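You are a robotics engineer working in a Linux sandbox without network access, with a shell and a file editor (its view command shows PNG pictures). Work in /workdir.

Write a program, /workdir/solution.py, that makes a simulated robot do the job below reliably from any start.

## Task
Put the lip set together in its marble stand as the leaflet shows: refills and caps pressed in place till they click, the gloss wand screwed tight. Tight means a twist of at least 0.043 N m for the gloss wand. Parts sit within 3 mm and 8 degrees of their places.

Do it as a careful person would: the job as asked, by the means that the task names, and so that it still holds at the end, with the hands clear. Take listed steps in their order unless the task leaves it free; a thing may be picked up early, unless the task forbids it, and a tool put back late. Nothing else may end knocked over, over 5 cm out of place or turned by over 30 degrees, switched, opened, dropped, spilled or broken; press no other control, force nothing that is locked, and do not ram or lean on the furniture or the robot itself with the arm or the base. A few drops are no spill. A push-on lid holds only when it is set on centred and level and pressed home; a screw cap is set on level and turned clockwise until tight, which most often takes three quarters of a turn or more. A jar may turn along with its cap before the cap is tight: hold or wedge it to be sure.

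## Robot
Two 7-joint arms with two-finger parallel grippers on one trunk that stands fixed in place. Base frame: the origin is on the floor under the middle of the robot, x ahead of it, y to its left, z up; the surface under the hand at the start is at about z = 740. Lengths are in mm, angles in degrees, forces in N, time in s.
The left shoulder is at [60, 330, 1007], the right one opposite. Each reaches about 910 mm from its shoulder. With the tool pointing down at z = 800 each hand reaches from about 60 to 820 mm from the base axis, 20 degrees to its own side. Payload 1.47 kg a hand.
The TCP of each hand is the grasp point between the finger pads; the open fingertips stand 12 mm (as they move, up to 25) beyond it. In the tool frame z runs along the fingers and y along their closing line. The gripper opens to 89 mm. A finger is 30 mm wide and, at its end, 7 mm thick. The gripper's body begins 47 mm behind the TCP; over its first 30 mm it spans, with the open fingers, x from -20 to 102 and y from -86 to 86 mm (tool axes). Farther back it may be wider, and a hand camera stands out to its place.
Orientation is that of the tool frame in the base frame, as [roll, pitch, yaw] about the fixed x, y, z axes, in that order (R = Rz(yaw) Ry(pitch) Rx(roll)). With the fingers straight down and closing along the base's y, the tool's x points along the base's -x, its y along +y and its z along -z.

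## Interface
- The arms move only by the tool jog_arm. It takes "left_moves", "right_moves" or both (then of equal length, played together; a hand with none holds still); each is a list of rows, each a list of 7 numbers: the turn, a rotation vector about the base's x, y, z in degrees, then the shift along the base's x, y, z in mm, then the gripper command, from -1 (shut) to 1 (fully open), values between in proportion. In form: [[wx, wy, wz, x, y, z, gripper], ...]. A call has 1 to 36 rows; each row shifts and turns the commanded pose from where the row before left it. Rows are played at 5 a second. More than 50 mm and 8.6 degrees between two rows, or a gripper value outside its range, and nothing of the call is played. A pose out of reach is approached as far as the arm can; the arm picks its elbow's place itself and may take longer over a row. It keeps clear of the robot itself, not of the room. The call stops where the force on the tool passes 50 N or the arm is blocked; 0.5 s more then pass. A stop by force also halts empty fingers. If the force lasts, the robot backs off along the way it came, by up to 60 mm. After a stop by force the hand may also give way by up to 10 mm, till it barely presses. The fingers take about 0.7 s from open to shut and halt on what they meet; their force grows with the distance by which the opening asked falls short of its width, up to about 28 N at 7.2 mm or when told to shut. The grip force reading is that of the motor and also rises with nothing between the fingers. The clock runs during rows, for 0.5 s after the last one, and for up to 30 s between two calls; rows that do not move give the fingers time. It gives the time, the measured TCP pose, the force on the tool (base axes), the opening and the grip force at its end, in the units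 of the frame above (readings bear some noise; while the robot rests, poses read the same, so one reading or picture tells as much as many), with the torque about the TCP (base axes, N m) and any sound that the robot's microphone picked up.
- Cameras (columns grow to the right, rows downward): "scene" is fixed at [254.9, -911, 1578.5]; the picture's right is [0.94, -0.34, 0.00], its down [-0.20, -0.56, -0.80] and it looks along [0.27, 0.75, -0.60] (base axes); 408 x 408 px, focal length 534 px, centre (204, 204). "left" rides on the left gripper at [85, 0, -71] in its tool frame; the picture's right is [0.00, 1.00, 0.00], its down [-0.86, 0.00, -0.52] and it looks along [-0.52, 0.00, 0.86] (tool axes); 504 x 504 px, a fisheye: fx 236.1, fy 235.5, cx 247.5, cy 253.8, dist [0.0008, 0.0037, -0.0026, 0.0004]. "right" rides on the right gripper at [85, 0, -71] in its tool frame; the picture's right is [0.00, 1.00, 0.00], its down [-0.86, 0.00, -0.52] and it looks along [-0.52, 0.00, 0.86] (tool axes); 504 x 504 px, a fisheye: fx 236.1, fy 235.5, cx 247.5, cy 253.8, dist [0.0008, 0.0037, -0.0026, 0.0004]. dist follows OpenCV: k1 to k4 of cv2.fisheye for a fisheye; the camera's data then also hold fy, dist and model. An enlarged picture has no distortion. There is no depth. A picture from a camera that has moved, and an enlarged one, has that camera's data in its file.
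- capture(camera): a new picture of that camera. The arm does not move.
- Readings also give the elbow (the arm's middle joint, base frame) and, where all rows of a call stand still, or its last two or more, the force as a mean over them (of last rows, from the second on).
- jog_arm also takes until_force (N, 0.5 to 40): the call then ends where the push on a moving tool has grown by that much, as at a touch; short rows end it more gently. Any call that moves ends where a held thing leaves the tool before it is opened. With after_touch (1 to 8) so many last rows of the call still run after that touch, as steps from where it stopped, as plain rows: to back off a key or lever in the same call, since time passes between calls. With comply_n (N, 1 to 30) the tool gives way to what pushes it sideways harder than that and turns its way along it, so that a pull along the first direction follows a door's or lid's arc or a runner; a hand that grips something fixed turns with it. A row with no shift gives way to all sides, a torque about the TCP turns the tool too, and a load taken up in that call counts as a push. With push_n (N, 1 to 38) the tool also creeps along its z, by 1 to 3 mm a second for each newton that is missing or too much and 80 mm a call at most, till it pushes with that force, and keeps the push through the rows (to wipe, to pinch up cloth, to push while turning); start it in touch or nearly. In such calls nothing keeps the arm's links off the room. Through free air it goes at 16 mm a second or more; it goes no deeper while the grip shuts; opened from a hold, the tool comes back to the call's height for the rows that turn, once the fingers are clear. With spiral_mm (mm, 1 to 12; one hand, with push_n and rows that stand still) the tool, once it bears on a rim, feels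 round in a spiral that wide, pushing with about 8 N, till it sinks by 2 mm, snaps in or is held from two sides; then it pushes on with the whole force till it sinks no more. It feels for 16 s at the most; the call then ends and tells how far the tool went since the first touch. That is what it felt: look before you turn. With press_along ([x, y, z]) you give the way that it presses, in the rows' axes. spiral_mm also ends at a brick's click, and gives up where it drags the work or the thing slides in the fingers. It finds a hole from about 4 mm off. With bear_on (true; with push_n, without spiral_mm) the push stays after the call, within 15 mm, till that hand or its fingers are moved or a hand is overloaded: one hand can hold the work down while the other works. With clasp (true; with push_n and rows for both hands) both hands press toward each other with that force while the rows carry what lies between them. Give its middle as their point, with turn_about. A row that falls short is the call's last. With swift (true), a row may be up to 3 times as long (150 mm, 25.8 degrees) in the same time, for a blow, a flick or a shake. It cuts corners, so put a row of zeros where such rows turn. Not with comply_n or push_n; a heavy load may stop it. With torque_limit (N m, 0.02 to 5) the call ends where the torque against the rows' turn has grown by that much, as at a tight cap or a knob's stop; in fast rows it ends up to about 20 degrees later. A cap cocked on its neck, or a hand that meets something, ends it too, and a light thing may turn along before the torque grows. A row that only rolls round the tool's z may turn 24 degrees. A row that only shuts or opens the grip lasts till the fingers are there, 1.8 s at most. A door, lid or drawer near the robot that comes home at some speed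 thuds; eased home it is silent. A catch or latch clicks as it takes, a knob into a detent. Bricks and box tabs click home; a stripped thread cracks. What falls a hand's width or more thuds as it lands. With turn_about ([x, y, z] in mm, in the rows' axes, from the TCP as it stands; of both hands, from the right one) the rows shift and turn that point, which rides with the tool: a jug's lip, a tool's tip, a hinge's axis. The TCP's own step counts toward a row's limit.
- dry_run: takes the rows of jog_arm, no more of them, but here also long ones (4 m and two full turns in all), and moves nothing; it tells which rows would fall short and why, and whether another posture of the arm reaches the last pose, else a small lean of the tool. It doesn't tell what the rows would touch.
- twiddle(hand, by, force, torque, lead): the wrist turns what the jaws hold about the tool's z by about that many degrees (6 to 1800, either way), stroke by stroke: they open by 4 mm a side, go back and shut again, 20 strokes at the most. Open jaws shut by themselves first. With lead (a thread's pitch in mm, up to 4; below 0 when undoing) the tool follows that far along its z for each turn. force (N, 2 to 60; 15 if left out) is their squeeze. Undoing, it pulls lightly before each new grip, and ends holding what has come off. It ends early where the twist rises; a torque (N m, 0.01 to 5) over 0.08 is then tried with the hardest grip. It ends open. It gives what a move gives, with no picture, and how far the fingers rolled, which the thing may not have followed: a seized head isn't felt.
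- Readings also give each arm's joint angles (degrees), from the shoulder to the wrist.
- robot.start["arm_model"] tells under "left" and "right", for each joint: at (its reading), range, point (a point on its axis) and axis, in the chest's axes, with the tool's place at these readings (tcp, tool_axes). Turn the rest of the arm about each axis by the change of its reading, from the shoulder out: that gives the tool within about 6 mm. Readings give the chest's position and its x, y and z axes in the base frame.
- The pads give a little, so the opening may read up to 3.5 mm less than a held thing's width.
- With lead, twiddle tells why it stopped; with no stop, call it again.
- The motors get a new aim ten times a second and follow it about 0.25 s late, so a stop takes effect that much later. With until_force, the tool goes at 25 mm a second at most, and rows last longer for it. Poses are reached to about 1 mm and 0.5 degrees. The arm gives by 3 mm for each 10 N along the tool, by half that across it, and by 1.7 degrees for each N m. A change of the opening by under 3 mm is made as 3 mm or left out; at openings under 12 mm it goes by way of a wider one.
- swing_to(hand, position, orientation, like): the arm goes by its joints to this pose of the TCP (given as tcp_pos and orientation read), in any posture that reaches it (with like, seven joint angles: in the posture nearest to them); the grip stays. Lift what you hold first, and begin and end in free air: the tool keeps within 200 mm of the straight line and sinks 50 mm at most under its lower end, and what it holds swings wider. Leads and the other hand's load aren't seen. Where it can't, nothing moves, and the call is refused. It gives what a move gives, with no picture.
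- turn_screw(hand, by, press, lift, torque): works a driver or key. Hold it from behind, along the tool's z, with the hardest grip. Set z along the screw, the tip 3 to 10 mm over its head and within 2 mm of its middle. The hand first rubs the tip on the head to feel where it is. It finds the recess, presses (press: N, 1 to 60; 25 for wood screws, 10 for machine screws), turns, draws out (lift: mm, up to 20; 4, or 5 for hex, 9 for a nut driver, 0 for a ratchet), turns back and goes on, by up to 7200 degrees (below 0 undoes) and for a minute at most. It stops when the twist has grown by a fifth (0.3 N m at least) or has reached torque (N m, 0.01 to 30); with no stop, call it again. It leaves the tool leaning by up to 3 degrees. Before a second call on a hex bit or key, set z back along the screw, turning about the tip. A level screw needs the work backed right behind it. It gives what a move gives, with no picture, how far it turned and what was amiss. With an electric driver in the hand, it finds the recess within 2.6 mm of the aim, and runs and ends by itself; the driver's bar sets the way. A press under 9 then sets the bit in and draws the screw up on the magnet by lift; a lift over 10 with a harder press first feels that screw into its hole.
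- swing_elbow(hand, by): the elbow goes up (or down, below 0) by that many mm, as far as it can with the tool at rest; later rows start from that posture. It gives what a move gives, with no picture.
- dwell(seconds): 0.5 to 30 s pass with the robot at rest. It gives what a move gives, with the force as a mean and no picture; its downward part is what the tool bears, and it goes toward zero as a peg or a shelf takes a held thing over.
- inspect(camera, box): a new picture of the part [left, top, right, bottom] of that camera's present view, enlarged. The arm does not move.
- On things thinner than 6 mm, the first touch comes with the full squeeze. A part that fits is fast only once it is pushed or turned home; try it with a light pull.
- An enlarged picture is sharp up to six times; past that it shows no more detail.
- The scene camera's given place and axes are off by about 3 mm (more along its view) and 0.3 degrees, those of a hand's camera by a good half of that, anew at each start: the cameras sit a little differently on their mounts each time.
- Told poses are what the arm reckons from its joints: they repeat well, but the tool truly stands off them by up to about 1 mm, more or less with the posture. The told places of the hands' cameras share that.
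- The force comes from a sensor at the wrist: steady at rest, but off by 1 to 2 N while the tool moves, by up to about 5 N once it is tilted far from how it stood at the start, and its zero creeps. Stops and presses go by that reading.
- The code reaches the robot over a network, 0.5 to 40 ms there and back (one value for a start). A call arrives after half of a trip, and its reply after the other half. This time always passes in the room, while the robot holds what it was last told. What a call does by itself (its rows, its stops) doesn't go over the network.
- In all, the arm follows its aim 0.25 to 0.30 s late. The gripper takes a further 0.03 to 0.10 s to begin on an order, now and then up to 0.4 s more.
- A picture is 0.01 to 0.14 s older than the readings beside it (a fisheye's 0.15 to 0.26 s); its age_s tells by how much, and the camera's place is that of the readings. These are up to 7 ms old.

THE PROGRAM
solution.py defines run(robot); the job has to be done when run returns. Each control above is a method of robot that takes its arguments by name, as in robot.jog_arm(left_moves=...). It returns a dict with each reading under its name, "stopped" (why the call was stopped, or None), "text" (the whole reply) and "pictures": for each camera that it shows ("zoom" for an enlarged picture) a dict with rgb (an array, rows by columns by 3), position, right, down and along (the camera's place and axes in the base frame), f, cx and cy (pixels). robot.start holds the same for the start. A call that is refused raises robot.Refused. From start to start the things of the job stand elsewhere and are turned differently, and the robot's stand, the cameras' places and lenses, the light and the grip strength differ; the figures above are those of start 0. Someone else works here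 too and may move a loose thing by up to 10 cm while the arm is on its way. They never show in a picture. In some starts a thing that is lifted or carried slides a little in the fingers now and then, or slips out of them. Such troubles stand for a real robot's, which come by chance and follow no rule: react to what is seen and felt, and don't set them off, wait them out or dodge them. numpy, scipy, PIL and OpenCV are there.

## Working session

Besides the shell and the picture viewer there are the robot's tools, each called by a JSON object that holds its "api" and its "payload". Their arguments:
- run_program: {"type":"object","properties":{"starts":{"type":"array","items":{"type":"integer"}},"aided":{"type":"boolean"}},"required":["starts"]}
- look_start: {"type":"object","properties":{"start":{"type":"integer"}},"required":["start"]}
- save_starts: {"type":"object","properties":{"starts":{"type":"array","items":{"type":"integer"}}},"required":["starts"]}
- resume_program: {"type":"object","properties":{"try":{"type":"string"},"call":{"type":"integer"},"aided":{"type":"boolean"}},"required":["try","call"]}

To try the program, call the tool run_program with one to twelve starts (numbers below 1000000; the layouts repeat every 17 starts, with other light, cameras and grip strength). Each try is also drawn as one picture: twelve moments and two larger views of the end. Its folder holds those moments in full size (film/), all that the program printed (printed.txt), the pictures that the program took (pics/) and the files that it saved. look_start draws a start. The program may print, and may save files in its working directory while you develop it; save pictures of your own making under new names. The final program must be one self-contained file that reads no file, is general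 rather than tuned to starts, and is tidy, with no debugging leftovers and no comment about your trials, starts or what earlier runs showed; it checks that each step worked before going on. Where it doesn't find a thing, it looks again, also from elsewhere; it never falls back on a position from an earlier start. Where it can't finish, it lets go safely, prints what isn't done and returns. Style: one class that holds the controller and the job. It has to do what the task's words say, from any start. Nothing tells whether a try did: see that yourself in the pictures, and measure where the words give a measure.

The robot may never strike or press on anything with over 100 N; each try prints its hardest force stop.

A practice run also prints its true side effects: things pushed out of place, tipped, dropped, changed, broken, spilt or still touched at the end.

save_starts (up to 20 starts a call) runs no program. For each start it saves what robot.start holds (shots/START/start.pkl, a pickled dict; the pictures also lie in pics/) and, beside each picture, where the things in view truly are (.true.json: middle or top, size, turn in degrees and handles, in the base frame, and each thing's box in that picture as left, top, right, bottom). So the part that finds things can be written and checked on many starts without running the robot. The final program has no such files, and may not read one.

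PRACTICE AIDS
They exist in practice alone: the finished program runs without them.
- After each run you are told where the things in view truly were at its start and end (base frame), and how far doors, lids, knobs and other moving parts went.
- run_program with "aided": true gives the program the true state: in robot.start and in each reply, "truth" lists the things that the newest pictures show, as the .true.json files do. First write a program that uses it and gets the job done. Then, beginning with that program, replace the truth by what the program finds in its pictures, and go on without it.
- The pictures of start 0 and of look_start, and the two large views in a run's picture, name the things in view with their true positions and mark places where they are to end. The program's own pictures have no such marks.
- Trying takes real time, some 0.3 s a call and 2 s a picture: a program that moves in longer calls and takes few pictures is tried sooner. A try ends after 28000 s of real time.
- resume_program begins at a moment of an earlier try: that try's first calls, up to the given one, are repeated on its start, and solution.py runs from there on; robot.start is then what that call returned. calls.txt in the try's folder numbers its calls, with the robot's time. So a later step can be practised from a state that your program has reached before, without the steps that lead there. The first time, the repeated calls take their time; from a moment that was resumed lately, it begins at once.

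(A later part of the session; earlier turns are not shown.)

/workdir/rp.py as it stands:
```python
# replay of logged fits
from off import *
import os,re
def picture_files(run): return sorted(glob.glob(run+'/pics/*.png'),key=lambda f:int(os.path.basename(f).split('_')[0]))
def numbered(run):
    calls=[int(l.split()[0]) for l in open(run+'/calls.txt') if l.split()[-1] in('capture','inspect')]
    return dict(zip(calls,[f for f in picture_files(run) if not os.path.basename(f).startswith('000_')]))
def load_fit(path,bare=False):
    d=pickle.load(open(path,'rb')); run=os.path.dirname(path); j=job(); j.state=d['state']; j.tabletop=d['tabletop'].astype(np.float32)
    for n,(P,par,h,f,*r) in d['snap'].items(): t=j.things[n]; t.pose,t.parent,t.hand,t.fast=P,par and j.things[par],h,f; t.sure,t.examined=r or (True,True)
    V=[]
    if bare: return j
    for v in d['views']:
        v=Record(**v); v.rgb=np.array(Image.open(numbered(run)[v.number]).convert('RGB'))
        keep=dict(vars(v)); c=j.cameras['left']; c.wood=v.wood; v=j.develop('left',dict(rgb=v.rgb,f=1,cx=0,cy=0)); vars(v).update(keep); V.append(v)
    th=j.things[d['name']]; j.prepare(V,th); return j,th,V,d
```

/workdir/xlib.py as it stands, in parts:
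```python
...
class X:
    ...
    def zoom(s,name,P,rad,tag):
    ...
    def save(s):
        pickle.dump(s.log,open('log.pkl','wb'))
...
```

{"api": "run_program", "payload": {"starts": [7013,7014,7015,7016,7017,7018,7019,7020], "aided": false}}

```text
start 7013: the program ran to its end; ended at 861 s after 535 calls; force stops 0; side effects: none; picture: runs/059_start7013/film.png
truly, at the start (base frame, mm): marble lipstick stand middle [641.0, 34.0, 753.0], turned 0.0 degrees; lipstick case middle [594.0, -178.0, 762.0], turned 64.0 degrees; lipstick case middle [659.0, 299.0, 762.0], turned -132.0 degrees; lip gloss tube middle [557.0, -365.0, 772.0], turned 13.0 degrees; lipstick refill middle [747.0, -301.0, 778.0], turned -77.0 degrees; square lipstick cap middle [424.0, 5.0, 752.0], turned -121.0 degrees; lipstick refill middle [737.0, -259.0, 778.0], turned -77.0 degrees; square lipstick cap middle [483.0, -60.0, 752.0], turned 87.0 degrees; gloss wand middle [760.0, -356.0, 799.0], turned -77.0 degrees; refill holder middle [749.0, -309.0, 771.0], turned -77.0 degrees
truly, at the end (base frame, mm): marble lipstick stand middle [641.0, 33.0, 753.0], turned 0.0 degrees; lipstick case middle [590.0, 34.0, 770.0], turned 90.0 degrees; lipstick case middle [641.0, 33.0, 770.0], turned 180.0 degrees; lip gloss tube middle [693.0, 33.0, 780.0], turned 88.0 degrees; square lipstick cap middle [590.0, 34.0, 806.0], turned -90.0 degrees; square lipstick cap middle [641.0, 33.0, 806.0], turned 90.0 degrees; gloss wand middle [693.0, 33.0, 802.0], turned 147.0 degrees

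start 7014: the program ran to its end; ended at 952 s after 608 calls; force stops 0; side effects: none; picture: runs/059_start7014/film.png
truly, at the start (base frame, mm): marble lipstick stand middle [776.0, 270.0, 753.0], turned 55.0 degrees; lipstick case middle [867.0, 394.0, 762.0], turned -126.0 degrees; lipstick case middle [588.0, 167.0, 762.0], turned -30.0 degrees; lip gloss tube middle [507.0, 185.0, 772.0], turned -116.0 degrees; lipstick refill middle [694.0, -84.0, 778.0], turned -94.0 degrees; square lipstick cap middle [597.0, 336.0, 752.0], turned -28.0 degrees; lipstick refill middle [697.0, -40.0, 778.0], turned -94.0 degrees; square lipstick cap middle [771.0, 56.0, 752.0], turned -99.0 degrees; gloss wand middle [690.0, -140.0, 799.0], turned -94.0 degrees; refill holder middle [694.0, -92.0, 771.0], turned -94.0 degrees
truly, at the end (base frame, mm): marble lipstick stand middle [776.0, 270.0, 753.0], turned 55.0 degrees; lipstick case middle [747.0, 228.0, 770.0], turned -125.0 degrees; lipstick case middle [777.0, 270.0, 770.0], turned -35.0 degrees; lip gloss tube middle [806.0, 313.0, 780.0], turned -127.0 degrees; lipstick refill middle [747.0, 228.0, 790.0], turned -65.0 degrees; square lipstick cap middle [747.0, 228.0, 806.0], turned -125.0 degrees; lipstick refill middle [777.0, 270.0, 790.0], turned -50.0 degrees; square lipstick cap middle [777.0, 270.0, 806.0], turned 145.0 degrees; gloss wand middle [806.0, 313.0, 802.0], turned 127.0 degrees

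start 7015: the program ran to its end; ended at 793 s after 526 calls; force stops 0; side effects: none; picture: runs/059_start7015/film.png
truly, at the start (base frame, mm): marble lipstick stand middle [526.0, 103.0, 753.0], turned -177.0 degrees; lipstick case middle [518.0, -51.0, 762.0], turned -36.0 degrees; lipstick case middle [589.0, 14.0, 762.0], turned 80.0 degrees; lip gloss tube middle [742.0, -77.0, 772.0], turned -163.0 degrees; lipstick refill middle [636.0, -98.0, 778.0], turned -103.0 degrees; square lipstick cap middle [573.0, 216.0, 752.0], turned -157.0 degrees; lipstick refill middle [646.0, -55.0, 778.0], turned -103.0 degrees; square lipstick cap middle [750.0, 113.0, 752.0], turned 177.0 degrees; gloss wand middle [623.0, -152.0, 799.0], turned -103.0 degrees; refill holder middle [634.0, -106.0, 771.0], turned -103.0 degrees
truly, at the end (base frame, mm): marble lipstick stand middle [527.0, 103.0, 753.0], turned -177.0 degrees; lipstick case middle [579.0, 106.0, 770.0], turned 3.0 degrees; lipstick case middle [527.0, 103.0, 770.0], turned 92.0 degrees; lip gloss tube middle [475.0, 101.0, 780.0], turned -176.0 degrees; lipstick refill middle [579.0, 106.0, 790.0], turned -102.0 degrees; square lipstick cap middle [579.0, 106.0, 806.0], turned 93.0 degrees; lipstick refill middle [527.0, 103.0, 790.0], turned -88.0 degrees; square lipstick cap middle [527.0, 103.0, 806.0], turned -178.0 degrees; gloss wand middle [475.0, 101.0, 802.0], turned 81.0 degrees

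start 7016: the program ran to its end; ended at 976 s after 639 calls; force stops 0; side effects: none; picture: runs/059_start7016/film.png
truly, at the start (base frame, mm): marble lipstick stand middle [645.0, -66.0, 753.0], turned 10.0 degrees; lipstick case middle [427.0, 258.0, 762.0], turned 111.0 degrees; lipstick case middle [723.0, 300.0, 762.0], turned -81.0 degrees; lip gloss tube middle [594.0, 47.0, 772.0], turned -30.0 degrees; lipstick refill middle [642.0, -249.0, 778.0], turned -60.0 degrees; square lipstick cap middle [520.0, 151.0, 752.0], turned -46.0 degrees; lipstick refill middle [620.0, -211.0, 778.0], turned -60.0 degrees; square lipstick cap middle [719.0, 95.0, 752.0], turned 175.0 degrees; gloss wand middle [670.0, -298.0, 799.0], turned -60.0 degrees; refill holder middle [646.0, -256.0, 771.0], turned -60.0 degrees
truly, at the end (base frame, mm): marble lipstick stand middle [645.0, -66.0, 753.0], turned 10.0 degrees; lipstick case middle [595.0, -75.0, 770.0], turned 100.0 degrees; lipstick case middle [646.0, -66.0, 770.0], turned -80.0 degrees; lip gloss tube middle [696.0, -57.0, 780.0], turned -82.0 degrees; square lipstick cap middle [595.0, -75.0, 806.0], turned -80.0 degrees; lipstick refill middle [646.0, -66.0, 790.0], turned -36.0 degrees; square lipstick cap middle [646.0, -66.0, 806.0], turned -80.0 degrees; gloss wand middle [696.0, -57.0, 802.0], turned 129.0 degrees

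start 7017: the program ran to its end; ended at 861 s after 561 calls; force stops 0; side effects: none; picture: runs/059_start7017/film.png
truly, at the start (base frame, mm): marble lipstick stand middle [502.0, 57.0, 753.0], turned 92.0 degrees; lipstick case middle [686.0, 159.0, 762.0], turned 146.0 degrees; lipstick case middle [641.0, 275.0, 762.0], turned 60.0 degrees; lip gloss tube middle [673.0, -31.0, 772.0], turned -154.0 degrees; lipstick refill middle [626.0, -143.0, 778.0], turned -62.0 degrees; square lipstick cap middle [758.0, 254.0, 752.0], turned 101.0 degrees; lipstick refill middle [605.0, -104.0, 778.0], turned -62.0 degrees; square lipstick cap middle [516.0, 292.0, 752.0], turned 73.0 degrees; gloss wand middle [652.0, -192.0, 799.0], turned -62.0 degrees; refill holder middle [630.0, -150.0, 771.0], turned -62.0 degrees
truly, at the end (base frame, mm): marble lipstick stand middle [502.0, 57.0, 753.0], turned 92.0 degrees; lipstick case middle [504.0, 5.0, 770.0], turned 92.0 degrees; lipstick case middle [502.0, 57.0, 770.0], turned 2.0 degrees; lip gloss tube middle [500.0, 109.0, 780.0], turned -178.0 degrees; lipstick refill middle [504.0, 5.0, 790.0], turned -27.0 degrees; square lipstick cap middle [504.0, 5.0, 806.0], turned -178.0 degrees; lipstick refill middle [502.0, 57.0, 790.0], turned -43.0 degrees; square lipstick cap middle [502.0, 57.0, 806.0], turned 91.0 degrees; gloss wand middle [500.0, 109.0, 802.0], turned 168.0 degrees

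start 7018: the program ran to its end; ended at 789 s after 499 calls; force stops 0; side effects: none; picture: runs/059_start7018/film.png
truly, at the start (base frame, mm): marble lipstick stand middle [580.0, 42.0, 753.0], turned 152.0 degrees; lipstick case middle [489.0, 276.0, 762.0], turned 179.0 degrees; lipstick case middle [713.0, 13.0, 762.0], turned 66.0 degrees; lip gloss tube middle [802.0, -8.0, 772.0], turned -176.0 degrees; lipstick refill middle [708.0, -296.0, 778.0], turned -114.0 degrees; square lipstick cap middle [591.0, 219.0, 752.0], turned -77.0 degrees; lipstick refill middle [727.0, -256.0, 778.0], turned -114.0 degrees; square lipstick cap middle [740.0, -71.0, 752.0], turned -9.0 degrees; gloss wand middle [685.0, -347.0, 799.0], turned -114.0 degrees; refill holder middle [705.0, -303.0, 771.0], turned -114.0 degrees
truly, at the end (base frame, mm): marble lipstick stand middle [581.0, 42.0, 753.0], turned 152.0 degrees; lipstick case middle [627.0, 17.0, 770.0], turned 152.0 degrees; lipstick case middle [581.0, 42.0, 770.0], turned 62.0 degrees; lip gloss tube middle [535.0, 66.0, 780.0], turned -117.0 degrees; square lipstick cap middle [627.0, 17.0, 806.0], turned 152.0 degrees; square lipstick cap middle [581.0, 42.0, 806.0], turned 152.0 degrees; gloss wand middle [535.0, 66.0, 802.0], turned 77.0 degrees

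start 7019: the program ran to its end; ended at 812 s after 535 calls; force stops 0; side effects: none; picture: runs/059_start7019/film.png
truly, at the start (base frame, mm): marble lipstick stand middle [405.0, 272.0, 753.0], turned -50.0 degrees; lipstick case middle [749.0, 197.0, 762.0], turned -48.0 degrees; lipstick case middle [681.0, 167.0, 762.0], turned -68.0 degrees; lip gloss tube middle [745.0, -94.0, 772.0], turned -73.0 degrees; lipstick refill middle [564.0, 9.0, 778.0], turned -62.0 degrees; square lipstick cap middle [557.0, 368.0, 752.0], turned 148.0 degrees; lipstick refill middle [544.0, 47.0, 778.0], turned -62.0 degrees; square lipstick cap middle [678.0, -27.0, 752.0], turned -58.0 degrees; gloss wand middle [591.0, -41.0, 799.0], turned -62.0 degrees; refill holder middle [568.0, 2.0, 771.0], turned -62.0 degrees
truly, at the end (base frame, mm): marble lipstick stand middle [406.0, 272.0, 753.0], turned -50.0 degrees; lipstick case middle [373.0, 311.0, 770.0], turned 40.0 degrees; lipstick case middle [406.0, 271.0, 770.0], turned -50.0 degrees; lip gloss tube middle [439.0, 231.0, 780.0], turned -51.0 degrees; lipstick refill middle [373.0, 311.0, 790.0], turned 25.0 degrees; square lipstick cap middle [373.0, 311.0, 806.0], turned 40.0 degrees; lipstick refill middle [406.0, 271.0, 790.0], turned -35.0 degrees; square lipstick cap middle [406.0, 271.0, 806.0], turned 40.0 degrees; gloss wand middle [439.0, 231.0, 802.0], turned 129.0 degrees

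start 7020: the program ran to its end; ended at 772 s after 491 calls; force stops 0; side effects: none; picture: runs/059_start7020/film.png
truly, at the start (base frame, mm): marble lipstick stand middle [594.0, 10.0, 753.0], turned -56.0 degrees; lipstick case middle [376.0, 14.0, 762.0], turned -131.0 degrees; lipstick case middle [546.0, 225.0, 762.0], turned 37.0 degrees; lip gloss tube middle [721.0, -96.0, 772.0], turned 108.0 degrees; lipstick refill middle [637.0, -227.0, 778.0], turned -58.0 degrees; square lipstick cap middle [548.0, 437.0, 752.0], turned -130.0 degrees; lipstick refill middle [614.0, -190.0, 778.0], turned -58.0 degrees; square lipstick cap middle [716.0, 37.0, 752.0], turned 78.0 degrees; gloss wand middle [666.0, -275.0, 799.0], turned -58.0 degrees; refill holder middle [641.0, -234.0, 771.0], turned -58.0 degrees; lip set leaflet middle [861.0, 28.0, 873.0], turned -90.0 degrees
truly, at the end (base frame, mm): marble lipstick stand middle [594.0, 10.0, 753.0], turned -56.0 degrees; lipstick case middle [566.0, 53.0, 770.0], turned -146.0 degrees; lipstick case middle [595.0, 10.0, 770.0], turned 34.0 degrees; lip gloss tube middle [623.0, -33.0, 780.0], turned 125.0 degrees; square lipstick cap middle [566.0, 53.0, 806.0], turned -146.0 degrees; square lipstick cap middle [595.0, 10.0, 806.0], turned -146.0 degrees; gloss wand middle [623.0, -33.0, 802.0], turned 124.0 degrees
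```

```bash
cd /workdir && cmp solution.py final_v6.py && cmp solution.py runs/059_start7020/solution.py && cat runs/05[89]_*/printed.txt | wc -c && python - <<'E'
import glob,os
from PIL import Image,ImageDraw
runs=sorted(glob.glob('runs/05[89]_*')); S=Image.new('RGB',(6*250,3*250))
for i,r in enumerate(runs):
    z=sorted(glob.glob(r+'/pics/*zoom.png'),key=lambda f:int(os.path.basename(f).split('_')[0]))
    t=Image.open(z[-2]).convert('RGB').resize((250,250),Image.LANCZOS); ImageDraw.Draw(t).text((3,3),r[-4:],fill=(0,0,255)); S.paste(t,(250*(i%6),250*(i//6)))
    c=[l.split() for l in open(r+'/calls.txt')]; extra=[x[0] for x in c if x[-1]=='capture'][4:]
    if extra: print(r[-4:],'search at calls',extra)
S.save('pics/m1.png')
E
```

```text
0
7004 search at calls ['251', '255', '398', '401']
7010 search at calls ['335', '338', '432', '435', '480', '484']
7016 search at calls ['441', '444']
```

View /workdir/pics/m1.png

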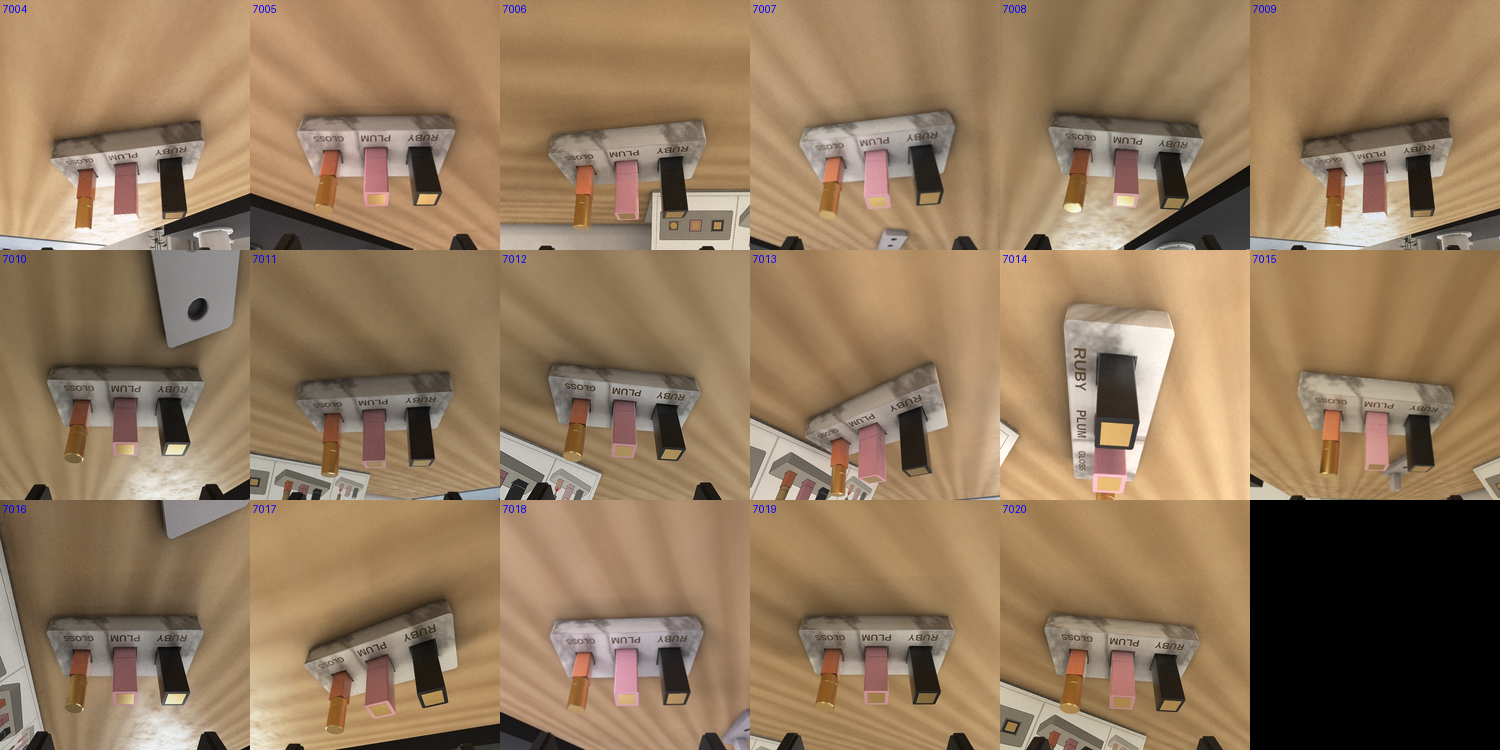

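```bash
cd /workdir && for x in 058_start7004:251 058_start7004:398 058_start7010:335 058_start7010:432 058_start7010:480 059_start7016:441; do r=${x%:*}; c=${x#*:}; echo -n "$x: "; sed -n $((c-26)),$((c))p runs/$r/calls.txt | awk '$4!="dwell"{printf "%s%s ", substr($4,1,3), ($4=="inspect"?$1:"")}'; echo; done; python - <<'E'
from rp import numbered
from PIL import Image,ImageDraw
S=Image.new('RGB',(6*250,3*250))
for i,(r,c) in enumerate([('058_start7004',251),('058_start7004',398),('058_start7010',335),('058_start7010',432),('058_start7010',480),('059_start7016',441)]):
    N=numbered('runs/'+r); K=sorted(N); k=K.index(c); nxt=next(x for x in K[k:] if 'zoom' in N[x])
    for row,n in enumerate((K[k-3],K[k-1],nxt)):
        t=Image.open(N[n]).convert('RGB').resize((250,250),Image.LANCZOS); ImageDraw.Draw(t).text((3,3),f'{r[-4:]} {n}',fill=(0,0,255)); S.paste(t,(250*i,250*row))
S.save('pics/m1.png')
E
```

```text
058_start7004:251: ins225 swi jog ins229 jog ins232 jog jog jog jog jog jog jog dry jog swi jog ins245 swi ins248 swi cap 
058_start7004:398: ins372 swi swi ins376 jog swi jog jog ins382 jog ins385 jog jog swi jog jog ins392 swi ins395 swi cap 
058_start7010:335: swi ins311 swi ins314 swi swi jog ins319 jog ins322 jog jog swi jog jog ins329 swi ins332 swi cap 
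058_start7010:432: jog ins408 jog ins411 jog jog jog jog jog jog jog dry jog jog swi jog jog ins426 swi ins429 swi cap 
058_start7010:480: ins455 jog ins458 jog jog jog jog jog jog jog dry jog jog swi jog jog ins473 swi ins476 swi swi cap 
059_start7016:441: swi swi ins418 ins420 swi swi jog ins425 jog ins428 jog jog swi jog jog ins435 swi ins438 swi cap 
```

View /workdir/pics/m1.png

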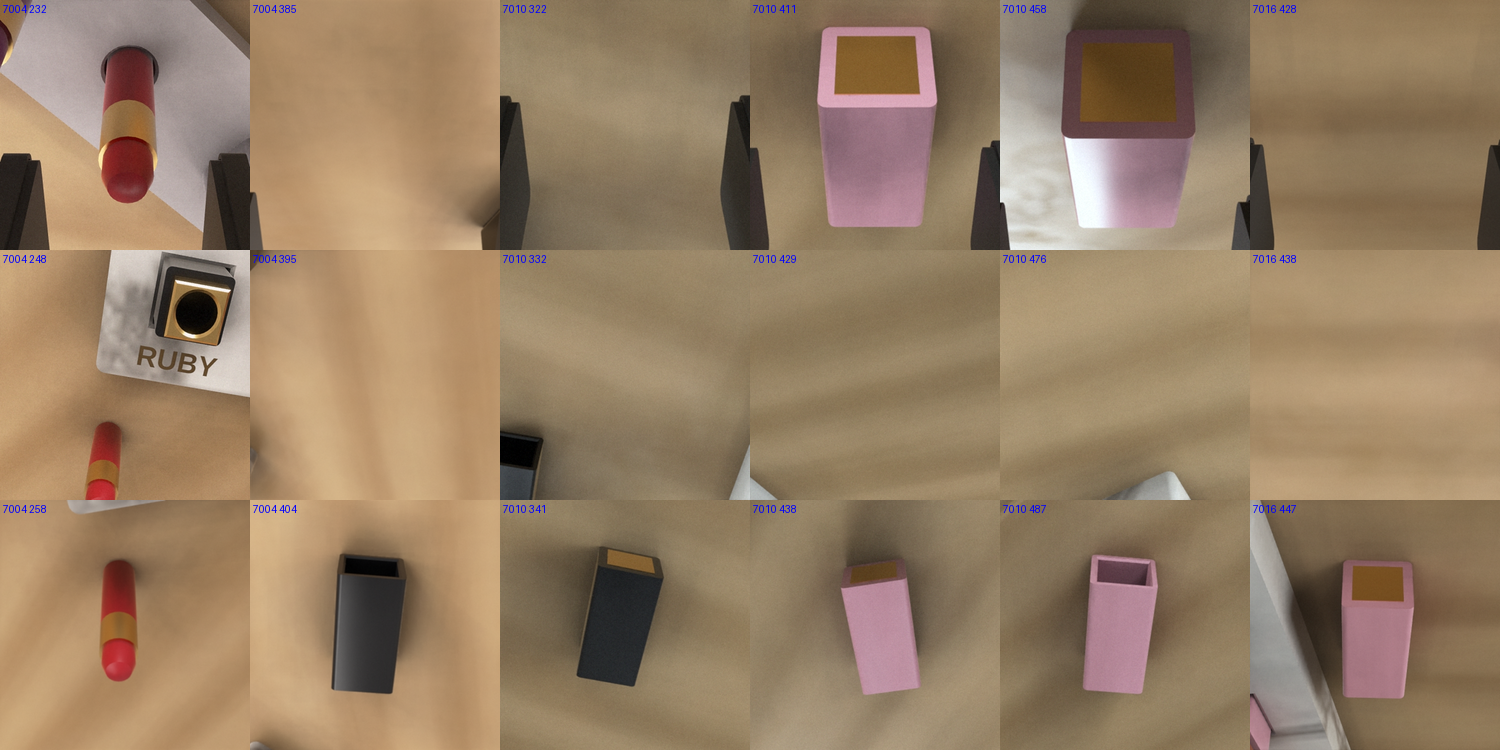

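```bash
cd /workdir && cmp solution.py final_v6.py && echo identical && python3 -m py_compile solution.py && echo compiles && wc -l solution.py && grep -nE "^class |^def |^import |^from " solution.py && (grep -nE "open\(|truth|pickle|imwrite|\.save\(" solution.py || echo "no file access, no aids")
```

```text
identical
compiles
1594 solution.py
7:from types import SimpleNamespace as Record
9:import cv2
10:import numpy as np
11:from scipy.spatial.transform import Rotation
51:def body(*rings, x=0.0, soft=()):
61:def bore(floor, top, half, radius, chamfer, x=0.0):
68:def shape_of(kind, c):
97:def shift(x=0.0, y=0.0, z=0.0):
105:def turn(x=0.0, y=0.0, z=0.0):
114:def pose_from(position, rotation):
120:def apply(poses, points):
125:def difference(start, end):
131:def apart(start, end):
136:def lean(poses):
141:def upright(pose):
145:def mean_pose(poses):
149:def rolled(pose, toward):
155:def combinations(*values):
160:def pointing(heading, tilt):
170:def boxes_from(limits):
175:def joined(*groups):
179:def gap(first, second):
191:def ray_lengths(origin, directions, boxes):
202:def fingertip(opening):
207:def finger_boxes(opening):
214:def housing_boxes():
222:def hand_boxes(opening):
229:def outline(solid, ring, spacing):
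244:def within(solids, points, margin=0.0):
256:def surface(solids, holes, spacing):
275:def new_thing(name, kind, colour):
290:def middle(thing, poses):
294:def corners(boxes, margin):
299:def lowest(boxes, poses):
305:def highest(boxes, poses):
312:def view_of(picture, pose):
318:def project(view, points):
329:def sight_lines(view, pixels):
338:def sample(image, pixels):
343:def unit(vectors):
360:def colour_evidence(rgb, wood):
385:def votes_for(colour, views, height):
396:def nudged(poses, steps, pivot):
403:def colour_match(thing, poses, views, only=None):
422:def freedom(spread, axes=np.eye(3)):
427:def match_colours(thing, poses, views, basis, credit=0.0):
444:def edge_lines(thing, eye):
464:def visible_edges(thing, pose, view):
474:def edge_profiles(thing, pose, views, reach, moves):
492:def match_edges(thing, pose, views, basis):
523:def fit(thing, views, poses, rough, fine, doubt=0.0):
540:def best_fit(thing, views, trials, enough=GOOD_FIT):
553:def berth_at(pose, parent=None, sunk=0):
558:def cheapest(plans):
562:def repeats(part, tools, within_mm):
567:def finger_gap(thing, pose, tools):
573:def breadth(part, pose, tool):
579:def holds_for(part, start, goal, berth):
610:def squared(part, pose):
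619:class LipSetJob:
1593:def run(robot):
no file access, no aids
```

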